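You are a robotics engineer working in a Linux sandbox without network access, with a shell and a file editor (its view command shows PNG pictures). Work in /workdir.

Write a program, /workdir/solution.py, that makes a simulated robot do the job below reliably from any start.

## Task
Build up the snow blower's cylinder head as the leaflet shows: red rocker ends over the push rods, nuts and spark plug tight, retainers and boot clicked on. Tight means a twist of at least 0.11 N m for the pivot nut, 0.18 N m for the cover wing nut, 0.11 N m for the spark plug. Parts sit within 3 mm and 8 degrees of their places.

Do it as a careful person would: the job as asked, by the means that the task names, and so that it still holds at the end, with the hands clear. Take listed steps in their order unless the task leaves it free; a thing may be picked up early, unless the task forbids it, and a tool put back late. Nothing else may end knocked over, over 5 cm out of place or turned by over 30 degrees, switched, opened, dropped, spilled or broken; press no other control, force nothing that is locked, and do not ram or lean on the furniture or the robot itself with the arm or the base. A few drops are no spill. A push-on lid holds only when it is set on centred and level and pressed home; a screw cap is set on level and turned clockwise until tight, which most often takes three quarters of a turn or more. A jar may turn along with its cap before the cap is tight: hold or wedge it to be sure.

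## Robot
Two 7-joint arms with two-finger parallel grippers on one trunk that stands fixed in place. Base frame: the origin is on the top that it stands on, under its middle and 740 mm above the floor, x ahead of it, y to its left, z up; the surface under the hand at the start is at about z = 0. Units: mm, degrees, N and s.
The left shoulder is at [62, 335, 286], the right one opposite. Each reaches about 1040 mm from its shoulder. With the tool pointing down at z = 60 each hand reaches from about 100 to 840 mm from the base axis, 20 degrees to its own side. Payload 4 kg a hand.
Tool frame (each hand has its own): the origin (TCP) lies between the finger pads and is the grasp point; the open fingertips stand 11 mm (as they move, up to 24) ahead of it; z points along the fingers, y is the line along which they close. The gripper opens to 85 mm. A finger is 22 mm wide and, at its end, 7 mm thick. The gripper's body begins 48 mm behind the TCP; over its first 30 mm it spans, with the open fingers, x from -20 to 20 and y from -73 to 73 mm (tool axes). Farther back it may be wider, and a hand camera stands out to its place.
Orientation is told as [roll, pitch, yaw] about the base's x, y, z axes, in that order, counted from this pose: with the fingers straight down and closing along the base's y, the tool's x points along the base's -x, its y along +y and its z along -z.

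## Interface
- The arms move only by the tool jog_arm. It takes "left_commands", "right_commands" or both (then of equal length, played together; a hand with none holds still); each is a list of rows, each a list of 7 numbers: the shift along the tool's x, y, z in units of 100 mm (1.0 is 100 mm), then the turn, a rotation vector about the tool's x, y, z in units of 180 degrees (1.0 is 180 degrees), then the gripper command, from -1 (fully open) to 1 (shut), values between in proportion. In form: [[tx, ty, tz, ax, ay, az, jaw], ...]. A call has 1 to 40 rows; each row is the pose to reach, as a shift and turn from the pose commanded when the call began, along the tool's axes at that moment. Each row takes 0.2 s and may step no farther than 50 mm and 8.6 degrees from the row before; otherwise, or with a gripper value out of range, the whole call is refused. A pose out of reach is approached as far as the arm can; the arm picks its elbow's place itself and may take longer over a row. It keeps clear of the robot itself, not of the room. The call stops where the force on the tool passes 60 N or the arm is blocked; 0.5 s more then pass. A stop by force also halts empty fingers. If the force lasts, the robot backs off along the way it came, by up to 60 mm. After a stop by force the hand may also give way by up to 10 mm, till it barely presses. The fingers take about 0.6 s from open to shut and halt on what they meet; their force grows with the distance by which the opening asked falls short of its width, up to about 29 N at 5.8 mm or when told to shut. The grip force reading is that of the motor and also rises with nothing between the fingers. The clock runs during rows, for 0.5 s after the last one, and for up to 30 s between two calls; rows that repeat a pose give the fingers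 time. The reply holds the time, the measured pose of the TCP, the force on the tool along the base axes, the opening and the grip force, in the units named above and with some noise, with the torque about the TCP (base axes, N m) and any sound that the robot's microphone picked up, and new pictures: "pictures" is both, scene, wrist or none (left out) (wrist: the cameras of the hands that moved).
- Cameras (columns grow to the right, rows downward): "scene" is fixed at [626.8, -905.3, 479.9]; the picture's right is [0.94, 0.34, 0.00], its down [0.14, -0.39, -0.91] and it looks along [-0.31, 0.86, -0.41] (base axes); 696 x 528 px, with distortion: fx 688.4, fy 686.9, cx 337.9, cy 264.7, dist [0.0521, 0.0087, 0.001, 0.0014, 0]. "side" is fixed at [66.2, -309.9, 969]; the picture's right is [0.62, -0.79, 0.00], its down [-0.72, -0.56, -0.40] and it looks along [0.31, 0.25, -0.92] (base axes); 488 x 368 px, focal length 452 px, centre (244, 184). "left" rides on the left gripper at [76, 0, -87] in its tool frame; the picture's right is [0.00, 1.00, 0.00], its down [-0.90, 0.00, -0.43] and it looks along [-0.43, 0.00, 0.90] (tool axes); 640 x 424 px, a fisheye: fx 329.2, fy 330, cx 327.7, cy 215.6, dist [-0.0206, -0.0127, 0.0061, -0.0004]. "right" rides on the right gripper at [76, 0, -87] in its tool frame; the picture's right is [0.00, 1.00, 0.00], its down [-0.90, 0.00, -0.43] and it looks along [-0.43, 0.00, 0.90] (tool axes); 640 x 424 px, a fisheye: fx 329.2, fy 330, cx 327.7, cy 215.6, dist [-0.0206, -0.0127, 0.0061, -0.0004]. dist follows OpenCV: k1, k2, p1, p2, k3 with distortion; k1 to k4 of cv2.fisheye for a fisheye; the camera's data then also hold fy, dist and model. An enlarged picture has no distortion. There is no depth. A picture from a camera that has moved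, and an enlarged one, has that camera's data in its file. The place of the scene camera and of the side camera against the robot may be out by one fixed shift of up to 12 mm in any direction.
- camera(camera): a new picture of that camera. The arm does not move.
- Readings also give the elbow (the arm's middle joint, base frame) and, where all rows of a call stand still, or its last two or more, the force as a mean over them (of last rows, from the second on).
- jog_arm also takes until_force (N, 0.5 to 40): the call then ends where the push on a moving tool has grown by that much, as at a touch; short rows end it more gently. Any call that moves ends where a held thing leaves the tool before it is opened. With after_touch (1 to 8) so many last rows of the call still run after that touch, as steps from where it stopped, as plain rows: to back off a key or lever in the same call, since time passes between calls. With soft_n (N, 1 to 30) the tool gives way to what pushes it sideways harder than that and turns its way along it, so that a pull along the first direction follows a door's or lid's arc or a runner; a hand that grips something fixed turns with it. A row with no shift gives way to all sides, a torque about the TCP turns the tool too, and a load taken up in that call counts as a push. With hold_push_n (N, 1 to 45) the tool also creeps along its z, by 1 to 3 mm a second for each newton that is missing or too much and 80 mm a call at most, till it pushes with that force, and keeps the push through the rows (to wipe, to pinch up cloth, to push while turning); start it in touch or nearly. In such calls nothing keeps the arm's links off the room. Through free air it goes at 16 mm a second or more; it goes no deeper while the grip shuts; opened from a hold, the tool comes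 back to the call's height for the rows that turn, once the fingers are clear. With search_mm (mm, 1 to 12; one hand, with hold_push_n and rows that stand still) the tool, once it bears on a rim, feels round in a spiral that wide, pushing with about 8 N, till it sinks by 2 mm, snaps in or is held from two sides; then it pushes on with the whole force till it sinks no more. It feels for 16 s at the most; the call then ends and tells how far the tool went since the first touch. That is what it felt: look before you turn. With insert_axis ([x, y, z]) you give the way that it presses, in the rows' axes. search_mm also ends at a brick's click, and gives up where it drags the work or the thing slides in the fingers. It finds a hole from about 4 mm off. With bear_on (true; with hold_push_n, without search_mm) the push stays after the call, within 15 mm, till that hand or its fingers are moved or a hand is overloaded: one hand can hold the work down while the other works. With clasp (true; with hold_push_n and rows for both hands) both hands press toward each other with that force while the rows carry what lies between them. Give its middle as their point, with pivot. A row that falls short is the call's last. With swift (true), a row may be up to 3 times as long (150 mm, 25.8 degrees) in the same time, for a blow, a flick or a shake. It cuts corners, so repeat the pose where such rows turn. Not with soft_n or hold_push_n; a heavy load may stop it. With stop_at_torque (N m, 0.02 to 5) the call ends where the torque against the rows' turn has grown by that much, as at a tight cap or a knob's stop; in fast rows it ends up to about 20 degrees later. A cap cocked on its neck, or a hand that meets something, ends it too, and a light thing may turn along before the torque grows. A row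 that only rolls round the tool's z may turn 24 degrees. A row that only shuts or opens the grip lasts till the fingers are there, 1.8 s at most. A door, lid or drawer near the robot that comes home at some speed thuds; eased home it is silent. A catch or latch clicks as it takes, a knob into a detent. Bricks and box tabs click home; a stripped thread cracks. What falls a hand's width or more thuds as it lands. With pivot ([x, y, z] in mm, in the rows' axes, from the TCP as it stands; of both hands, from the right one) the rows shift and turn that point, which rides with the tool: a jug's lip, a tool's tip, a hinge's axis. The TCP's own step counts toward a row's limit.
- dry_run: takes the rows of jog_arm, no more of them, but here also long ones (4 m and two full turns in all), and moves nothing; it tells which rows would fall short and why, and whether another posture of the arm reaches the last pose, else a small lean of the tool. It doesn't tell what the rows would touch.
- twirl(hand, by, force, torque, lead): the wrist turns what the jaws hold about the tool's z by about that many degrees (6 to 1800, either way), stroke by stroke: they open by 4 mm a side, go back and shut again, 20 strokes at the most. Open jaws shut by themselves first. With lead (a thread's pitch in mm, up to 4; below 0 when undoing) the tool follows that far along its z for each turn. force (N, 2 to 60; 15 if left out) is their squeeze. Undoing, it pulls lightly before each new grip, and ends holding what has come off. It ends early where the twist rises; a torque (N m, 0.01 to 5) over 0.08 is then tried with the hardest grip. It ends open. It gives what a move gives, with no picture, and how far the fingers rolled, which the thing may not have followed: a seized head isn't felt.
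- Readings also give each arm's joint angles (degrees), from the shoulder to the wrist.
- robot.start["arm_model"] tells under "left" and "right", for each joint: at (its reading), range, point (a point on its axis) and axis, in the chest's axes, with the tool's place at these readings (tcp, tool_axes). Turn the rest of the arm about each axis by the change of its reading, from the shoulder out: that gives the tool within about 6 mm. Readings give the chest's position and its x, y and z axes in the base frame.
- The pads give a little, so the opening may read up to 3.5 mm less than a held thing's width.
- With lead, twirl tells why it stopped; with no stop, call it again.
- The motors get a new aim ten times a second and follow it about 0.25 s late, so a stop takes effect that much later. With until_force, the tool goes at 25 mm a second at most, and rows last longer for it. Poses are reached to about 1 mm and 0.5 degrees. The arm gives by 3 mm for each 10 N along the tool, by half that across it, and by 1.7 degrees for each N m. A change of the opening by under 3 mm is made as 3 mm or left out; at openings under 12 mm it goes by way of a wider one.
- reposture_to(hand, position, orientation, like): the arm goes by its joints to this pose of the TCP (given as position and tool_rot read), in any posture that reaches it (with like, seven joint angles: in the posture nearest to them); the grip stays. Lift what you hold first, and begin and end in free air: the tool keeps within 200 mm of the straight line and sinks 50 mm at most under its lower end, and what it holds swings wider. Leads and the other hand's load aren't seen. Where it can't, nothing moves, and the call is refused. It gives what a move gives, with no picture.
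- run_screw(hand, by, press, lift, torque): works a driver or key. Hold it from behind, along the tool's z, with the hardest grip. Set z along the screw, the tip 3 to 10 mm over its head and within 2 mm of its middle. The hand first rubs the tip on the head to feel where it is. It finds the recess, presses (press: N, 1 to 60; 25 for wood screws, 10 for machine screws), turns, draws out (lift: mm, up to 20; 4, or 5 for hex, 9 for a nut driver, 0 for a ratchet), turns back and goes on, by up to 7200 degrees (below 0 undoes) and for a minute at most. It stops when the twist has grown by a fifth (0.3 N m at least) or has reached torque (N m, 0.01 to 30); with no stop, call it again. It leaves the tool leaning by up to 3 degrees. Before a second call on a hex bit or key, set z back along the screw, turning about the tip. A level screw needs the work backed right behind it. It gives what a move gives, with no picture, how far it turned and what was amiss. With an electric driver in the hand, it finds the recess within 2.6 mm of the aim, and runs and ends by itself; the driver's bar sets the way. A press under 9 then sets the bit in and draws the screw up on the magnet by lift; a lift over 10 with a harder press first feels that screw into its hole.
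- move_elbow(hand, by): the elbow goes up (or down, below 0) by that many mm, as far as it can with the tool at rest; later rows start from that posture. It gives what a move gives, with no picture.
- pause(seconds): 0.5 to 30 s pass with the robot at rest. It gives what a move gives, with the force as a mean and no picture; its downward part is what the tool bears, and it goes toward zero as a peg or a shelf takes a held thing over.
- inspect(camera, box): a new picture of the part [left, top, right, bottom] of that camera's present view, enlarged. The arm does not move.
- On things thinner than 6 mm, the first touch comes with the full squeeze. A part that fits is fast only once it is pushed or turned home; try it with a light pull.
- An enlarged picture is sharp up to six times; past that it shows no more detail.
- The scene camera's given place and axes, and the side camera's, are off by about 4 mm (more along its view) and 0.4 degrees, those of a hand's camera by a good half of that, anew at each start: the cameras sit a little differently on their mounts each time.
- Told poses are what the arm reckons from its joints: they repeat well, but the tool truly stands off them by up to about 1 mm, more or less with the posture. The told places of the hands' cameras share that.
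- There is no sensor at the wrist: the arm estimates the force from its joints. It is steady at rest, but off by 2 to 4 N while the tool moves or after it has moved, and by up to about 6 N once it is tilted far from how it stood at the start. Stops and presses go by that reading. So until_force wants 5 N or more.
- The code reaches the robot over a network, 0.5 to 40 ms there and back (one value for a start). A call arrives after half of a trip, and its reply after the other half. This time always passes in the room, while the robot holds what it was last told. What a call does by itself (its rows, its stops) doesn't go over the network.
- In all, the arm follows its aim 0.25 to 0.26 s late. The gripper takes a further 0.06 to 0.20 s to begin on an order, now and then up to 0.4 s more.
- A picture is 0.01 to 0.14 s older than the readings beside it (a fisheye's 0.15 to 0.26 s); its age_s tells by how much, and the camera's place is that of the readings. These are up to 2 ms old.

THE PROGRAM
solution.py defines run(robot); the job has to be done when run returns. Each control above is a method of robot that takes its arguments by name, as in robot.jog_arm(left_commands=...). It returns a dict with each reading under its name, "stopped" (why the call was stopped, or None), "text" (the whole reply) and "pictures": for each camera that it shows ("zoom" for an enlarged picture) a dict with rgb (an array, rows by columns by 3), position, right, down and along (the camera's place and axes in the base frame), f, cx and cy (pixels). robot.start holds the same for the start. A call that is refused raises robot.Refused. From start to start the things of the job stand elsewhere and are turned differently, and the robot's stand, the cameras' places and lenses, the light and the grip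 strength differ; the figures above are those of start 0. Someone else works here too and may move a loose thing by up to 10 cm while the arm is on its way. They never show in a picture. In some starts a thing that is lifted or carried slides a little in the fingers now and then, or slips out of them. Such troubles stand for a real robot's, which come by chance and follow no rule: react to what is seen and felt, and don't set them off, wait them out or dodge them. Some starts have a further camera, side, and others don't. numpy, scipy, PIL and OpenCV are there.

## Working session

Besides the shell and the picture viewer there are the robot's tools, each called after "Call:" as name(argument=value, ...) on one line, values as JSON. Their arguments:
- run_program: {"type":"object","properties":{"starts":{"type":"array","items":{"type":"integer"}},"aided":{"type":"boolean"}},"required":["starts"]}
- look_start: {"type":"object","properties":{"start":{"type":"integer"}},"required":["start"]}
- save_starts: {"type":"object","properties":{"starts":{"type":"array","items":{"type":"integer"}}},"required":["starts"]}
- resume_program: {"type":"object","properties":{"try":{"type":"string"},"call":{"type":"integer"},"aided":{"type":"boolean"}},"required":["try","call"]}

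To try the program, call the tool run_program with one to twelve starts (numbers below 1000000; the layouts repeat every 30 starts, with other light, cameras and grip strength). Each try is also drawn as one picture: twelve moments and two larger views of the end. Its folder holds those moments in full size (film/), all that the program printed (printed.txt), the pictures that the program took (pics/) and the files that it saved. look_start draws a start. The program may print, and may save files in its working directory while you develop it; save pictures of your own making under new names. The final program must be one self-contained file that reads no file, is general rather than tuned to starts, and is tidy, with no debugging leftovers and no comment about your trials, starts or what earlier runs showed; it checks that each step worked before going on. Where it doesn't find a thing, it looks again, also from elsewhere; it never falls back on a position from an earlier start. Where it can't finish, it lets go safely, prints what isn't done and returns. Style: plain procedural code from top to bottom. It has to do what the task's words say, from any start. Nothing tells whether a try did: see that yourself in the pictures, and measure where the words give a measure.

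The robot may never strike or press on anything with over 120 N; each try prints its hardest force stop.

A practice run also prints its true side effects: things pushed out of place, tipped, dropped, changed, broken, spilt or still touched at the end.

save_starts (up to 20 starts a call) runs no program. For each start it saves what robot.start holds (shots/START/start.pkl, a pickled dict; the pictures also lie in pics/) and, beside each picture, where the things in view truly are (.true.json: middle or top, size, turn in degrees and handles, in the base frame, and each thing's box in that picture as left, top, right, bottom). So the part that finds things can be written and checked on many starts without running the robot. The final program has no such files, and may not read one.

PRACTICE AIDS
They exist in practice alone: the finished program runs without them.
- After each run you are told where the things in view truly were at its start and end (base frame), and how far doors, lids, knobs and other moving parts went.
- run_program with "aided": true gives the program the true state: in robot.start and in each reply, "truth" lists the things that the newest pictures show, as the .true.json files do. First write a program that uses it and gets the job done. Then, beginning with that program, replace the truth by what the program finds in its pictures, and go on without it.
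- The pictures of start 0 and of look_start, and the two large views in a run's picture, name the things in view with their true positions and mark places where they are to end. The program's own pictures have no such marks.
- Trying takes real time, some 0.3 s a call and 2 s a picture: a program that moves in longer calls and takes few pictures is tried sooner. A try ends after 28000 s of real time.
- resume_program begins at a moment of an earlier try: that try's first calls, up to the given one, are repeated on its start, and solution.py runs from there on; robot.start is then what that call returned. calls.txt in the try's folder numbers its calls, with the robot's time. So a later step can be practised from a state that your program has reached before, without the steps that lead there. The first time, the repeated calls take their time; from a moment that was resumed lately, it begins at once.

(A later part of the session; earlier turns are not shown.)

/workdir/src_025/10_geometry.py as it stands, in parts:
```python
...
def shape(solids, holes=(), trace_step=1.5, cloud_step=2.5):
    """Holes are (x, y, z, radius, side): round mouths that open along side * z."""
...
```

```bash
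cd /workdir; cat src/55_finding.py
```

```text
# --------------------------------------------------------------------------------------
# Finding parts by their colours and silhouettes
# --------------------------------------------------------------------------------------

WOODEN = ("small board", "large board")


def soft_step(x):
    return 0.5 + 0.5 * np.tanh(x)


def balanced(view, gain):
    """Brightness, redness and yellowness of each pixel once the camera's colour cast is taken out."""
    red, green, blue = np.log(view["smooth"] * np.float32(gain) + 3).transpose(2, 0, 1)
    return np.exp(green), 100 * (red - green), 100 * (green - blue)


def colour_maps(view):
    """How well each pixel goes with each colour of the parts, from 0 to 1."""
    if "maps" not in view:
        light, redness, yellowness = balanced(view, state["gain"][view["hand"]])
        grey = soft_step((31 - redness - yellowness) / 9)
        gold = soft_step((yellowness - 0.5 * redness - 50) / 8) * soft_step((light - 40) / 12) * soft_step((60 - redness) / 8)
        orange = soft_step((redness - 0.6 * yellowness - 19) / 4) * soft_step((light * np.exp(redness / 100) - 70) / 15)
        foreign = np.maximum(grey, np.maximum(gold, orange))
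        view["maps"] = {"dark": np.maximum(grey * soft_step((125 - light) / 35), 0.7 * soft_step((24 - light) / 6)),
                        "steel": (0.5 + 0.5 * grey * np.tanh((light - 50) / 20)) * (1 - gold),
                        "white": np.sqrt(grey) * soft_step((light - 110) / 30), "gold": gold, "orange": orange,
                        "red": orange * soft_step((redness - yellowness - 45) / 15), "grey": grey,
                        "board": np.maximum(soft_step((redness - 25) / 3) * (1 - orange), 0.5 * orange),
                        "foreign": foreign, "wood": 1 - foreign}
    return view["maps"]


def paint(canvas, points, value):
    if len(points) > 2:
        cv2.fillConvexPoly(canvas, cv2.convexHull(np.int32(np.clip(points, -3e4, 3e4) * 8 + 0.5)), value, shift=3)


def silhouette(view, solids, T, canvas=None):
    canvas = np.zeros(view["rgb"].shape[:2], np.uint8) if canvas is None else canvas
    for body in solids:
        points = apply(T, body["corners"])
        if apply(inv(view["pose"]), points)[:, 2].min() < 20:
            points = apply(T, np.linspace(body["edges"][:, 0], body["edges"][:, 1], 30).reshape(-1, 3))
            points = points[apply(inv(view["pose"]), points)[:, 2] > 20]
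        paint(canvas, pixels(view, points), 1)
    return canvas


def unclaimed(view, but=()):
    """The pixels that neither the fingers nor any known thing account for."""
    canvas = silhouette(view, finger_solids(view["gap"], view["gap"]), view["tool"])
    for name, thing in things.items():
        if name not in but and name not in WOODEN:
            silhouette(view, SHAPES[thing["kind"]]["solids"], thing["pose"], canvas)
    return 1 - cv2.dilate(canvas, np.ones((5, 5), np.uint8)).astype(np.float32)


def sampled(picture, view, points):
    return cv2.remap(picture, pixels(view, points).astype(np.float32), None, cv2.INTER_LINEAR)


def level_grid(centre, radius, step, height=0.0):
    steps = np.arange(-radius, radius + 1, float(step))
    return np.dstack([*np.meshgrid(centre[0] + steps, centre[1] + steps), np.full((len(steps),) * 2, float(height))])


def find_sites(views, masks, centre, radius, colour="foreign", heights=(5, 17)):
    """Places round the centre where something unknown lies, as (middle, half width)."""
    ground = level_grid(centre, radius, 2)
    found = np.zeros(ground.shape[:2], bool)
    for height in heights:
        seen = sum(sampled(mask, view, ground + Z * height) for view, mask in zip(views, masks))
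        coloured = sum(sampled(colour_maps(view)[colour] * mask, view, ground + Z * height) for view, mask in zip(views, masks))
        found |= coloured > 0.55 * seen + 0.15
    on_leaflet = apply(inv(things["leaflet"]["pose"]), ground)
    found &= (on_leaflet[..., 1] < -6) | (np.abs(on_leaflet[..., 0]) > 240)
    found = cv2.morphologyEx(found.astype(np.uint8), cv2.MORPH_CLOSE, np.ones((3, 3), np.uint8))
    stats = cv2.connectedComponentsWithStats(found)[2][1:]
    return [(ground[y, x] + (w - 1, h - 1, 12), float(max(w, h)))
            for x, y, w, h, area in sorted(stats, key=lambda row: -row[4]) if area >= 22 and max(w, h) < 110]


def attitudes(kind):
    """The ways in which a part of this kind may be turned."""
    ups, yaw_step, yaw_span = RESTS[kind]
    round_part = kind in ("spring", "retainer", "nut", "rod", "boot", "plug")
    return np.array([turn(Z * yaw) @ turn_between(unit(up), Z) for up in ups
                     for yaw in range(0, 1 if round_part and abs(up[2]) > 0.99 else yaw_span, yaw_step)])


def leaning(tilts, azimuths=(0,)):
    return [turn(Z * azimuth) @ turn(Y * tilt) @ Z for tilt in tilts for azimuth in (azimuths if tilt % 180 else (0,))]


RESTS = {"spring": (leaning((0, 30, 60, 90)), 20, 360), "retainer": (leaning((0, 25, 45, 65, 90)), 20, 360),
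         "nut": (leaning((0, 30, 60, 90)), 20, 360), "rod": (leaning((0, 78, 90)), 6, 360),
         "boot": (leaning((0, 70, 90, 110, 180)), 12, 360), "plug": (leaning((0, 64, 77, 90, 103, 116)), 10, 360),
         "rocker": ([turn(Y * roll) @ turn(X * pitch) @ Z for roll in (0, 90, 180, 270) for pitch in (-16, 0, 16)]
                    + leaning((35,), (0, 180)), 10, 360),
         "wing nut": (leaning((0, 25, 50, 80, 110, 145, 180), range(0, 180, 45)), 20, 360),
         "cover": (leaning((0,)), 6, 180)}


def silhouette_search(kind, site, views, masks, levels=(0, 6, 12)):
    """The poses at the site at which the part's silhouette goes best with the views, with their scores."""
    form, turns, (middle, extent) = SHAPES[kind], attitudes(kind), site
    scale = max(1.2, form["radius"] / 18)
    half, spread = int(form["radius"] / scale) + 4, max(8.0, extent - form["radius"] / 2)
    colours = sorted({body["colour"] for body in form["solids"]})
    lifts = -(form["corners"] @ turns[:, 2].T).min(axis=0)
    steps = np.arange(-spread, spread + 0.1, max(scale, spread / 14))
    grid = np.stack(np.meshgrid(steps, steps, np.array(levels, float)), axis=-1).reshape(-1, 3)
    places = middle * (1, 1, 0) + grid + lifts[:, None, None] * Z
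    centre = places.mean(axis=(0, 1))
    total = np.zeros(places.shape[:2])
    for view, mask in zip(views, masks):
        sight = unit(centre - eye_of(view))
        axes = turn_between(Z, sight)[:, :2]
        distance = norm(centre - eye_of(view))

        def flattened(points):
            return points @ axes / scale / (1 + points @ sight / distance)[..., None]

        offsets = flattened(places - centre)
        wide = int(np.abs(offsets).max()) + 1
        lattice = np.arange(-wide - half, wide + half + 1) * scale
        plane = centre + np.dstack(np.meshgrid(lattice, lattice)) @ axes.T
        crop = np.stack([sampled((2 * colour_maps(view)[colour] - 1) * mask, view, plane) for colour in colours + ["wood"]])
        patches = np.lib.stride_tricks.sliding_window_view(crop, (len(crop), 2 * half + 1, 2 * half + 1))
        templates = np.zeros((len(turns), *patches.shape[-3:]), np.float32)
        for template, R in zip(templates, turns):
            labels = np.zeros(template.shape[1:], np.uint8)
            for body in sorted(form["solids"], key=lambda body: -body["middle"] @ R.T @ sight):
                paint(labels, 0.94 * flattened(body["corners"] @ R.T) + half, 1 + colours.index(body["colour"]))
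            template[:-1] = (labels == np.arange(1, len(crop))[:, None, None]) * (0.6 / np.count_nonzero(labels))
            rim = (cv2.dilate(labels, np.ones((5, 5), np.uint8)) > 0) & (labels == 0)
            template[-1] = rim * (0.4 / rim.sum())
        scores = templates.reshape(len(turns), -1) @ patches.reshape((2 * wide + 1) ** 2, -1).T
        total += np.take_along_axis(scores, (np.round(offsets) + wide).astype(int) @ (1, 2 * wide + 1), axis=1) / len(views)
    return [(total[i].max(), pose(turns[i], places[i, total[i].argmax()])) for i in np.argsort(-total.max(axis=1))]


def silhouette_match(kind, T, views, masks):
    """How well the colours in and round the part's silhouette go with it, from -1 to 1."""
    sums, weights = np.zeros(2), np.zeros(2)
    for view, mask in zip(views, masks):
        maps = colour_maps(view)
        solids = sorted(SHAPES[kind]["solids"], key=lambda body: -norm(apply(T, body["middle"]) - eye_of(view)))
        labels = np.zeros(mask.shape, np.uint8)
        for i, body in enumerate(solids):
            paint(labels, pixels(view, apply(T, body["corners"])), i + 1)
        per_mm = view["f"] / norm(T[:3, 3] - eye_of(view))
        rim = (cv2.dilate(labels, np.ones((int(3 * per_mm) * 2 + 1,) * 2, np.uint8)) > 0) & (labels == 0)
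        for part, region, colour in [(0, labels == i + 1, body["colour"]) for i, body in enumerate(solids)] + [(1, rim, "wood")]:
            weight = (4 if colour == "red" else 1) / per_mm ** 2
            sums[part] += weight * (2 * maps[colour][region] - 1) @ mask[region]
            weights[part] += weight * (0.15 + 0.85 * mask[region]).sum()
    return float(sums / (weights + 5) @ (0.6, 0.4))


def same_attitude(kind, A, B):
    if kind in ("rocker", "wing nut", "cover"):
        twins = (B,) if kind == "rocker" else (B, B @ upright(0, 0, 0, 180))
        return min(norm(step_between(A, twin)[3:]) for twin in twins) < 24
    apart = angle(A[:3, 2], B[:3, 2])
    return (apart if kind in ("boot", "plug") else min(apart, 180 - apart)) < 24


def bulky(but=()):
    return [(SHAPES[thing["kind"]]["solids"], thing["pose"]) for name, thing in things.items()
            if name not in but and thing["kind"] in ("head", "cover", "trunk", "leaflet")]


def lowest(kind, T):
    return float(apply(T, SHAPES[kind]["corners"])[:, 2].min())


def laid_flat(kind, T):
    """The nearest pose in which the part rests flat on the bench or a board, if there is one close by."""
    up = T[2, :3]
    rests = {"rocker": (Z, X, -X), "plug": (Z,), "wing nut": (Z, -Z), "cover": (Z,)}.get(kind, (Z, -Z, unit(up * (1, 1, 0))))
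    rest = max(rests, key=lambda rest: rest @ up)
    if angle(rest, up) > 16:
        return None
    flat = pose(T[:3, :3] @ turn_between(rest, up), T[:3, 3])
    level = min((0, 11.8), key=lambda level: abs(level - lowest(kind, flat)))
    return shifted(flat, Z * (level - lowest(kind, flat))) if abs(level - lowest(kind, flat)) < 6.5 else None


def fitted(kind, T, views, masks, covers):
    """The pose refined on the edges, and how sure it is that the part lies there, from about 0 to 1."""
    form = SHAPES[kind]
    per_mm = min(view["f"] / norm(T[:3, 3] - eye_of(view)) for view in views)
    reaches = [max(3, int(mm * per_mm)) for mm in ((12, 6, 3, 2) if kind == "cover" else (4, 2, 0.8))]
    poses = [(0, refine(form, T, views, firmness_of((4, 4, 4, 12, 12, 12)), reaches, covers))]
    for flat in filter(lambda flat: flat is not None, (laid_flat(kind, T), laid_flat(kind, poses[0][1]))):
        poses.append((0.05, refine(form, flat, views, firmness_of((4, 4, 0.4, 0.1, 0.1, 12)), reaches, covers)))
    return max([(0.5 * silhouette_match(kind, T, views, masks) + 0.6 * edge_match(form, T, views, covers, max(1.0, 0.25 * per_mm))
                 + bonus + 0.05 * min(0.0, lowest(kind, T) + 1.5), T) for bonus, T in poses], key=lambda fit: fit[0])


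def look_alikes(kind, T):
    """Other poses in which the part would look much the same."""
    if kind == "rocker":
        core = pose(None, -Z)
        return [T @ core @ pose(turn(Z * yaw) @ turn(Y * roll)) @ inv(core) for yaw in (0, 180) for roll in (0, 90, 180, 270)][1:]
    if kind == "rod" and abs(T[2, 2]) < 0.7:
        return [T @ pose(None, slide * Z) for slide in (-18, -9, -4, 4, 9, 18)]
    if kind == "plug":
        return [T @ upright(0, 0, 0, spin) for spin in (-20, 20)]
    return [T @ FLIP] if kind in ("boot", "wing nut") else []


def best_fit(kind, starts, views, masks, covers):
    """The best of the fits from these poses and from their winner's look-alikes, as (sureness, pose)."""
    best = max([fitted(kind, T, views, masks, covers) for T in starts], key=lambda fit: fit[0])
    others = [fitted(kind, T, views, masks, covers) for T in look_alikes(kind, best[1])] if best[0] > 0.4 else []
    log("alike", kind, np.round([best[0]] + [fit[0] for fit in others], 2))
    return max([best, *others], key=lambda fit: fit[0])


def showing(point, views, masks, share=0.5):
    """The views in which nothing known hides the point, and their masks."""
    clear = [i for i, (view, mask) in enumerate(zip(views, masks)) if sampled(mask, view, point + PROBES[None]).mean() > share]
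    return [views[i] for i in clear], [masks[i] for i in clear]


def identify(site, kinds, views, masks, but=(), tries=4):
    """For each likely kind, the best fit at the site as (sureness, kind, pose)."""
    views, masks = showing(site[0], views, masks)
    ranked = {kind: silhouette_search(kind, site, views, masks) for kind in kinds
              if views and SHAPES[kind]["radius"] < 2.3 * site[1] + 8}
    least = max([0.1] + [poses[0][0] - 0.25 for poses in ranked.values()])
    results = []
    for kind, poses in ranked.items():
        starts = []
        for score, T in poses:
            if score > least and len(starts) < tries and not any(same_attitude(kind, T, start) for start in starts):
                starts.append(T)
        starts += [T for score, T in poses if score > least and T[2, 2] > 0.999 and not any(T is start for start in starts)][:1]
        if starts:
            sureness, T = best_fit(kind, starts, views, masks, bulky(but))
            results.append((sureness, kind, T))
    return sorted(results, key=lambda result: -result[0])
```

```bash
cd /workdir; cat tmp/mont.py | head -20; python3 - <<'E'
import cv2,numpy as np
ims=[cv2.imread('runs/030_start163/%s'%n) for n in ('o095.jpg','o097.jpg','o098.jpg','v099.png')]
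ims=[cv2.resize(i,(int(i.shape[1]*420/i.shape[0]),420)) for i in ims]
cv2.imwrite('tmp/m.png',np.hstack(ims))
E
grep -h "^in hand" -B0 runs/0{25,30}_*/log.txt | wc -l; for f in runs/0{23,25,30}_*/log.txt; do awk -v f=${f:5:12} '/=====STEP/{k=$3} /^in hand/&&k=="rod"{print f,$0}' $f; done | awk '{gsub(/[\[\]]/,"");  if ($9>2.5||$9<-2.5||$5>2||$5<-2) print}'
```

```text
import sys, cv2, numpy as np
def mont(files, out, cols=3, scale=1.0, labels=None):
    ims=[cv2.imread(f) if isinstance(f,str) else f for f in files]
    ims=[cv2.resize(i,None,fx=scale,fy=scale,interpolation=cv2.INTER_AREA if scale<1 else cv2.INTER_CUBIC) if scale!=1 else i.copy() for i in ims]
    h=max(i.shape[0] for i in ims); w=max(i.shape[1] for i in ims)
    rows=(len(ims)+cols-1)//cols
    M=np.zeros((rows*h,cols*w,3),np.uint8)
    for k,i in enumerate(ims):
        if labels: cv2.putText(i,str(labels[k]),(4,16),0,0.55,(0,0,0),3); cv2.putText(i,str(labels[k]),(4,16),0,0.55,(0,255,255),1)
        M[(k//cols)*h:(k//cols)*h+i.shape[0],(k%cols)*w:(k%cols)*w+i.shape[1]]=i
    cv2.imwrite(out,M)
if __name__=='__main__':
    import os
    mont(sys.argv[4:],sys.argv[1],int(sys.argv[2]),float(sys.argv[3]),[os.path.basename(f)[:-4] for f in sys.argv[4:]])
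897
030_start163 in hand 0.57  -8.26   0.9    1.62  -0.4  -11.97  -0.12
030_start163 in hand 0.59 -7.2   0.08  0.4  -0.12 -9.93 -0.19
030_start171 in hand 0.54 -3.77  0.63  2.96  0.67  3.43 -0.46
```

View /workdir/tmp/m.png

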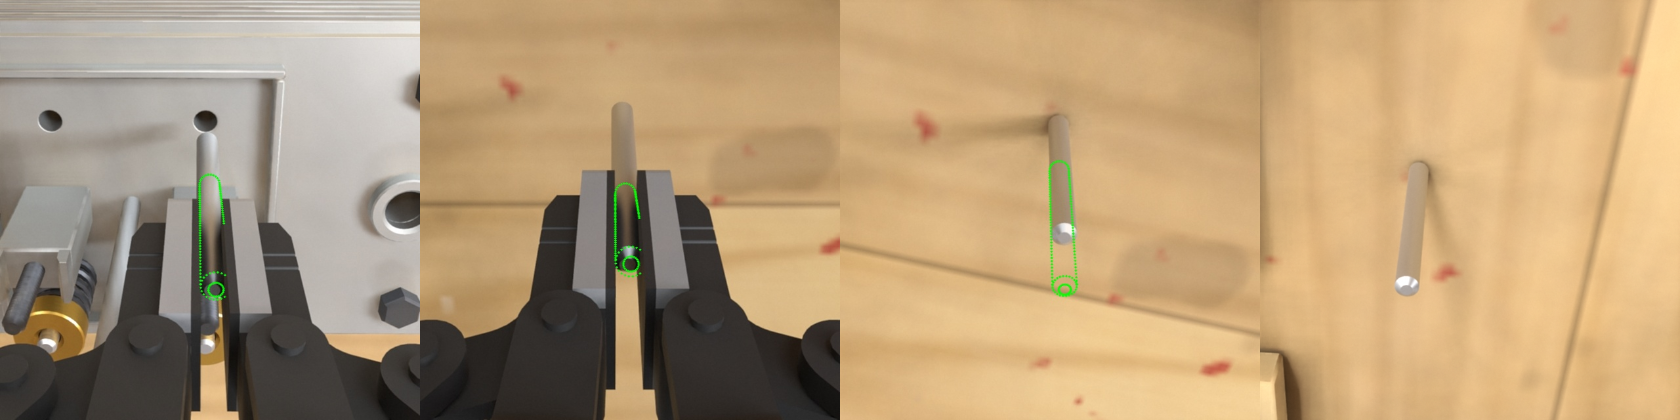

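```bash
cd /workdir; wc -l src/*.py; ls runs | tail -15; cat dev/mk.sh; cat dev/full.py; cat dev/rec.py
```

```text
   182 src/10_geometry.py
   112 src/20_models.py
   475 src/30_arms.py
   127 src/40_cameras.py
   114 src/50_fitting.py
   248 src/55_finding.py
   360 src/57_survey.py
   332 src/60_planning.py
   224 src/70_handling.py
   406 src/75_assembly.py
    21 src/79_run.py
  2601 total
027_start13
028_start126
029_start126
030_start150
030_start152
030_start153
030_start154
030_start159
030_start160
030_start163
030_start164
030_start166
030_start167
030_start171
030_start172
#!/bin/bash
# mk.sh exp.py [checkpoint.pkl]
cd /workdir
cat src/[1-7]*.py dev/rec.py $1 > solution.py
if [ -n "$2" ]; then python3 - "$2" >> solution.py <<'P'
import sys,base64,zlib,pickle
b=open(sys.argv[1],'rb').read(); print('CP=%r'%base64.b64encode(zlib.compress(b))); print('call',pickle.loads(b)[2],file=sys.stderr)
P
fi
python3 -m py_compile solution.py
_do_step=do_step
def do_step(kind,place):
    i=STEPS.index((kind,place)); DBG['tag']='%d %s'%(i,kind); state['step']=i; checkpoint(i); log('=====STEP',i,kind,'t',state['reading']['clock'],'real',round(time.time()-DBG['t0']))
    return _do_step(kind,place)
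_run=run
def run(robot):
    import traceback
    try:
        if 'CP' in globals():
            restore(robot)
            for kind,place in STEPS[state['step']:globals().get('UPTO',14)]:
                t=do_step(kind,place)
                if t: print('FAILED',t); break
            leave()
        else: _run(robot)
    except Exception: traceback.print_exc(); log(traceback.format_exc())
    print('real',round(time.time()-DBG['t0']),'cpu',round(time.process_time()),'views',DBG['n'],'troubles',sum('TROUBLE' in l for l in open('log.txt')))


# ---- development only
import pickle, time
DBG={'n':0,'t0':time.time(),'tag':''}
_make_view=make_view
def make_view(picture,hand,tool,gap):
    v=_make_view(picture,hand,tool,gap); DBG['n']+=1; v['id']=DBG['n']
    name='v%03d'%DBG['n']; cv2.imwrite(name+'.png',picture['rgb'][:,:,::-1])
    pickle.dump(dict(pic={k:x for k,x in picture.items() if k!='rgb'},hand=hand,tool=tool,gap=gap,tag=DBG['tag'],grip=state.get('grip'),held=dict(state['held']),gain=state.get('gain'),mount=dict(state['mount']),clock=state['reading'].get('clock'),
        things={k:{a:b for a,b in t.items() if a!='views'} for k,t in things.items()},bench=state.get('bench'),truth=DBG.get('truth')),open(name+'.pkl','wb'))
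    return v
LOG=open('log.txt','w',buffering=1)
def log(*a,fit=None):
    print(*a,file=LOG)
    if fit:
        kind,T,views,covers=fit
        for v in views:
            im=v['rgb'][:,:,::-1].copy(); sh=SHAPES[kind]
            for p in pixels(v,apply(T,sh['points'][outline(sh,T,v,covers)])): cv2.circle(im,tuple(np.round(p*8).astype(int).tolist()),9,(0,255,0),-1,cv2.LINE_AA,3)
            cv2.imwrite('o%03d.jpg'%v['id'],im)
            d=pickle.load(open('v%03d.pkl'%v['id'],'rb')); d['fit']=(kind,T); pickle.dump(d,open('v%03d.pkl'%v['id'],'wb'))
np.set_printoptions(precision=2,suppress=True,linewidth=220)
_control=control
def control(name,**kw):
    DBG['calls']=DBG.get('calls',0)+1
    if time.time()-DBG['t0']>5600: raise RuntimeError('dev time cap')
    try: r=_control(name,**kw)
    except Exception as e:
        log('#%d'%DBG['calls'],name,'REFUSED',e); raise
    if r.get('truth'): DBG['truth']=r['truth']
    h=kw.get('hand') or kw.get('camera') or ('left' if 'left_commands' in kw else 'right' if 'right_commands' in kw else state['hand'])
    ex=[l for l in r['text'].split('\n') if not l.startswith(('clock','left_','right_','chest ','stops so far','hardest press')) and 'times; it has' not in l and 'joints allow a turn' not in l]
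    opt={k:(len(v) if k.endswith('commands') else v) for k,v in kw.items() if k not in('hand','camera','box')}
    if name=='inspect': log('#%d'%DBG['calls'],'inspect -> v%03d'%(DBG['n']+1),DBG['tag'])
    elif h+'_position' in r: log('#%d'%DBG['calls'],name,h,opt,'t',r['clock'],'p',r[h+'_position'],'r',r[h+'_tool_rot'],'F',r[h+'_contact_force'],'T',r[h+'_torque'],'g',r[h+'_finger_gap'],r[h+'_grasp_force'],'q',[round(x) for x in r[h+'_joint angles']],[e.replace('the force on the tool changed by as much as was asked; the commanded pose now lies on the row\'s line, as far along as the tool got','TOUCH') for e in ex] or '')
    else: log('#%d'%DBG['calls'],name,ex)
    return r
import base64, zlib
def checkpoint(tag):
    S={k:v for k,v in state.items() if k not in('robot','reading','lens')}
    S['lens']={h:{**{k:x for k,x in state['lens'][h].items() if k!='rgb'},'shape':state['lens'][h]['rgb'].shape} for h in HANDS}
    Th={k:{a:b for a,b in t.items() if a!='views'} for k,t in things.items()}
    pickle.dump((S,Th,DBG['calls'],DBG['n']),open('cp_%s.pkl'%tag,'wb')); log('CHECKPOINT',tag,DBG['calls'])
def restore(robot):
    S,Th,DBG['calls'],DBG['n']=pickle.loads(zlib.decompress(base64.b64decode(CP)))
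    for h in HANDS: S['lens'][h]['rgb']=np.zeros(S['lens'][h].pop('shape'),np.uint8)
    state.clear(); state.update(S); things.clear(); things.update(Th); state.update(robot=robot,reading=robot.start)
```

```bash
cd /workdir; cat src/70_handling.py
```

```text
# --------------------------------------------------------------------------------------
# Looking closely, picking up and setting down
# --------------------------------------------------------------------------------------


def fingers_in(view):
    return [(finger_solids(view["gap"], view["gap"]), view["tool"])]


def neighbours(name):
    """The solids that may hide some of this part."""
    middle = things[name]["pose"][:3, 3]
    return [(SHAPES[thing["kind"]]["solids"], thing["pose"]) for other_name, thing in things.items()
            if other_name != name and norm(thing["pose"][:3, 3] - middle) < SHAPES[thing["kind"]]["radius"] + 120]


def close_fit(kind, starts, views, firmness, covers, reach=3.0):
    """The best fit on the edges of close views, as (edge match, pose). The first start is the likeliest."""
    per_mm = min(view["f"] / norm(starts[0][:3, 3] - eye_of(view)) for view in views)
    poses = [refine(SHAPES[kind], T, views, firmness, [int(mm * per_mm) + 2 for mm in (reach, reach / 2, 0.6)], covers)
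             for T in starts]
    fits = [(edge_match(SHAPES[kind], T, views, covers, max(1.0, 0.2 * per_mm)), T) for T in poses]
    return max(fits, key=lambda fit: fit[0] + 0.08 * (fit is fits[0]))


def nut_uprightness(T, view):
    """Above 0 if the view confirms the way up of this pose of a nut, whose underside is countersunk; 0 if it can't tell."""
    facing = unit(eye_of(view) - T[:3, 3]) @ T[:3, 2]
    if abs(facing) < 0.25:
        return 0.0
    rays = np.array([turn(Z * azimuth) @ X for azimuth in np.arange(0, 360, 7.5)])
    centres = level_grid((0, 0), 0.5, 0.125, 6.3 * np.sign(facing))[:9, :9].reshape(-1, 1, 3)
    inner, outer = [sampled(view["smooth"], view, apply(T, centres + rays * radius)).mean(axis=2) for radius in (4.2, 4.65)]
    contrast = np.median(np.abs(np.log((inner + 10) / (outer + 10))), axis=1).max()
    log("ring", round(facing, 2), round(contrast, 3))
    return facing * np.clip(0.036 - contrast, -0.02, 0.02)


def carried_way_up(before, T):
    """The pose T of a retainer with the way up that it had before. One that toppled lies on the face it fell toward."""
    up = before[:3, 2]
    if abs(up @ T[:3, 2]) < 0.35:
        up = -Z * (up[:2] @ (T - before)[:2, 3])
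    return T if up @ T[:3, 2] >= 0 else T @ FLIP


def spun_level(T):
    """The same pose of a round part, with its x axis level."""
    x = np.cross(Z, T[:3, 2])
    return T if norm(x) < 0.15 else pose(np.column_stack([unit(x), np.cross(T[:3, 2], unit(x)), T[:3, 2]]), T[:3, 3])


def examine(name):
    """Looks at a loose part from close by and renews its pose."""
    thing = things[name]
    kind, size, middle = thing["kind"], SHAPES[thing["kind"]]["radius"], thing["pose"][:3, 3]
    views, aloft = [], lowest(kind, thing["pose"]) > 18
    for hand in (hand_for(middle), other(hand_for(middle))):
        if widest_angle([middle - eye_of(view) for view in views]) < 20:
            activate(hand)
            views += look_at(hand, middle, max(35, 1.2 * size + (16 if kind == "rod" else 8)), 180 + size, 2,
                             [name, "head"] if aloft else [name], thing.setdefault("seen from", []))
    thing["seen from"] = [eye_of(view) for view in views] if thing["failed"] else []
    masks = [unclaimed(view, [name]) for view in views]
    if views and aloft:
        starts = [shifted(thing["pose"], Z * lift) for lift in (0, -4, 4)] + look_alikes(kind, thing["pose"])
        match, T = close_fit(kind, starts, views, firmness_of((2, 2, 3, 5, 5, 10)), neighbours(name))
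        sureness = match + 0.2
    elif views and kind == "rod":
        sureness, T = best_fit(kind, [thing["pose"]], views, masks, neighbours(name))
    else:
        fits = identify((middle, size / 2 + 8), [kind], views, masks, [name])
        sureness, _, T = fits[0] if fits else (0, None, None)
    log("examine", name, round(sureness, 2), T is None or (T[:3, 3], T[:3, 2]), fit=T is not None and (kind, T, views, ()))
    if sureness < 0.5:
        forget(name, middle)
        state["mistaken"].append((kind, middle))
        raise Trouble("the %s is not where it was seen" % kind)
    for _ in range(3) if kind == "nut" else ():
        uprightness = sum(nut_uprightness(T, view) for view in views)
        T = T if uprightness >= 0 else T @ FLIP
        if abs(uprightness) > 0.004:
            break
        views += look_at(state["hand"], T[:3, 3], 35, 180 + size, 1, [name], [eye_of(view) for view in views])
        T = close_fit(kind, [T], views, firmness_of((1, 1, 0.4, 2, 2, 2)), neighbours(name), 1.5)[1]
    T = carried_way_up(thing["pose"], T) if kind == "retainer" else T
    thing["pose"] = spun_level(T) if kind in ROUND and kind != "plug" else T


def held_pose(hand):
    return tool_pose(hand) @ state["grip"]


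def look_in_hand(hand):
    """Renews the held part's pose in the hand, where it may have slid or swung."""
    kind = things[state["held"][hand]]["kind"]
    if finger_gap(hand) < 2.5:
        raise Trouble("the %s slipped out of the fingers" % kind)
    view = snap(hand, held_pose(hand)[:3, 3], SHAPES[kind]["radius"] + 14)
    pads = pose(None, (0, 0, fingertip(finger_gap(hand)) - 5))
    starts = [view["tool"] @ pads @ pose(turn(Y * swing), (x, 0, z)) @ inv(pads) @ state["grip"]
              for swing in (0, -12, 12) for x, z in ((0, 0), (0, 4), (0, 8), (-4, 2), (4, 2))]
    match, T = close_fit(kind, starts, [view], firmness_of((1.5, 0.5, 1.5, 1, 4, 2), view["tool"]), fingers_in(view))
    log("in hand", round(match, 2), step_between(state["grip"], inv(view["tool"]) @ T), fit=(kind, T, [view], fingers_in(view)))
    state["grip"] = inv(view["tool"]) @ T


def withdraw(hand):
    """Lifts the hand clear of whatever is on the bench."""
    here, gap = tool_pose(hand), max(state["opening"][hand], finger_gap(hand))
    if here[2, 3] < CRUISE:
        cloud = obstacles([state["held"][hand]], here[:3, 3])
        ways = [straight(here, back, 12) + straight(back, shifted(back, Z * max(1, CRUISE - back[2, 3])), 20)
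                for back in (shifted(here, 12 * Z - here[:3, 2] * length) for length in (0, 50, 110))]
        follow(hand, max(ways, key=lambda way: min(min(finger_clearance(T, gap, gap, cloud), palm_clearance(T, cloud), 1)
                                                   for T in way[1:])))


def pick_up(name, plan):
    hand, thing, grasp = plan["hand"], things[name], plan["grasp"]
    kind, planned = thing["kind"], thing["pose"]
    activate(hand)
    thing["failed"].append(plan["pick"]["way"][-1])
    travel(hand, plan["pick"]["way"][0], opening=plan["pick"]["opening"])
    view = snap(hand, planned[:3, 3], SHAPES[kind]["radius"] + 12)
    covers = fingers_in(view) + neighbours(name)
    match, T = close_fit(kind, [planned], [view], firmness_of((1.5, 1.5, 0.4, 0.5, 0.5, 1)), covers, 2)
    log("standoff", round(match, 2), step_between(planned, T), fit=(kind, T, [view], covers))
    if match < 0.2 or norm((T - planned)[:3, 3]) > 1.5 + len(thing["failed"]):
        raise Trouble("the %s is not seen where it should be under the hand" % kind)
    thing["pose"] = T
    top, raised, goal = [shifted(A, T[:3, 3] - planned[:3, 3]) for A in plan["pick"]["way"]]
    glide(hand, raised, 15)
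    glide(hand, goal, 6, 1, until_force=9)
    if norm(tool_pose(hand)[:3, 3] - goal[:3, 3]) < 2.5:
        state["grip"] = inv(tool_pose(hand)) @ T
        state["grip"][1, 3] *= kind not in ROUND
        set_opening(hand, 0)
        log("gap", finger_gap(hand), grasp["width"])
        if -(9 if kind == "boot" else 4) < finger_gap(hand) - grasp["width"] < 2:
            state["held"][hand] = name
        if not state["held"][hand] or not glide(hand, raised, 6, until_force=16) and finger_gap(hand) > 2.5:
            state["held"][hand] = None
            set_opening(hand, plan["pick"]["opening"])
    if state["held"][hand]:
        thing["failed"] = []
    if not follow(hand, straight(tool_pose(hand), raised, 6) + straight(raised, top, 15)) or not state["held"][hand]:
        raise Trouble("the %s was not picked up" % kind)


def push(name, hand, way, end, on_top):
    """Slides the part along the bench with the fingertips, which stand behind it or bear on top of it."""
    top, raised, start = way
    activate(hand)
    things[name]["failed"].append(start)
    travel(hand, top, opening=0)
    glide(hand, raised, 15, 2)
    if on_top:
        glide(hand, shifted(start, -Z * 3), 2.5, 1, until_force=6)
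        glide(hand, shifted(tool_pose(hand), -Z * 1.5), rest=1)
        glide(hand, shifted(tool_pose(hand), (end - start)[:3, 3]), 4, 1, until_force=20)
    elif glide(hand, start, 6, 1, until_force=9):
        glide(hand, end, 5, 1, until_force=10)
    else:
        raise Trouble("the fingers did not get down behind the %s" % things[name]["kind"])
    direction = unit((end - start)[:3, 3])
    pushed = (tool_pose(hand) - start)[:3, 3] @ direction - 3
    things[name]["pose"] = shifted(things[name]["pose"], direction * max(0, pushed))
    glide(hand, shifted(tool_pose(hand), 8 * Z if on_top else -5 * direction), 5)
    withdraw(hand)


def hang(hand):
    """How far the held part may reach below the fingers."""
    form = SHAPES[things[state["held"][hand]]["kind"]]
    return float(max(0, np.linalg.norm(apply(state["grip"], form["corners"]), axis=1).max() - 15))


def rise(hand, by):
    here = tool_pose(hand)
    clear = shifted(here, Z * min(by, 12))
    return follow(hand, straight(here, clear, 6) + straight(clear, shifted(here, Z * by), 25))


def let_go(hand, opening):
    things[state["held"][hand]]["pose"] = held_pose(hand)
    set_opening(hand, opening)
    state["held"][hand] = None


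def set_down(hand, place):
    name, goal = state["held"][hand], place["way"][-1]
    kind = things[name]["kind"]
    travel(hand, shifted(goal, Z * 40), hang(hand))
    look_in_hand(hand)
    lean = turn_between((goal @ state["grip"])[:3, 2], place["pose"][:3, 2])
    if 4 < norm(rotvec_of(lean)) < 30 and within_reach(hand, pose(lean @ goal[:3, :3], goal[:3, 3])):
        goal = pose(lean @ goal[:3, :3], goal[:3, 3])
    fingers = apply(goal, finger_hull(finger_gap(hand), place["opening"])["corners"])[:, 2].min()
    goal = shifted(goal, Z * max(lowest(kind, place["pose"]) - lowest(kind, goal @ state["grip"]),
                                 lowest(kind, place["settled"]) + 1.2 - fingers))
    glide(hand, shifted(goal, Z * 6), 15)
    glide(hand, shifted(goal, -Z * 0.5), 2.5, 1, until_force=6)
    let_go(hand, place["opening"])
    things[name]["pose"] = pose(place["settled"], (*things[name]["pose"][:2, 3], place["settled"][2, 3]))
    rise(hand, 50)


def put_aside(hand):
    """Sets the held part down on an open spot, leaning as it does now."""
    name = state["held"][hand]
    for spot in free_spots(name, [hand]):
        for yaw in sorted(range(-180, 180, 20), key=abs):
            T = pose(turn(Z * yaw) @ tool_pose(hand)[:3, :3])
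            P = T @ state["grip"]
            fingers = apply(T, finger_hull(finger_gap(hand), finger_gap(hand) + 12)["corners"])[:, 2].min()
            T = shifted(T, spot - P[:3, 3] * (1, 1, 0) + Z * max(-lowest(things[name]["kind"], P), 1.3 - fingers))
            entry = is_easy(hand, T) and access(hand, T, finger_gap(hand) + 5, obstacles([name], spot), False)
            if entry:
                P = T @ state["grip"]
                return set_down(hand, {**entry, "pose": P, "settled": shifted(P, Z * (spot[2] - lowest(things[name]["kind"], P)))})
    raise Trouble("there is no room to set the %s down" % things[name]["kind"])
```

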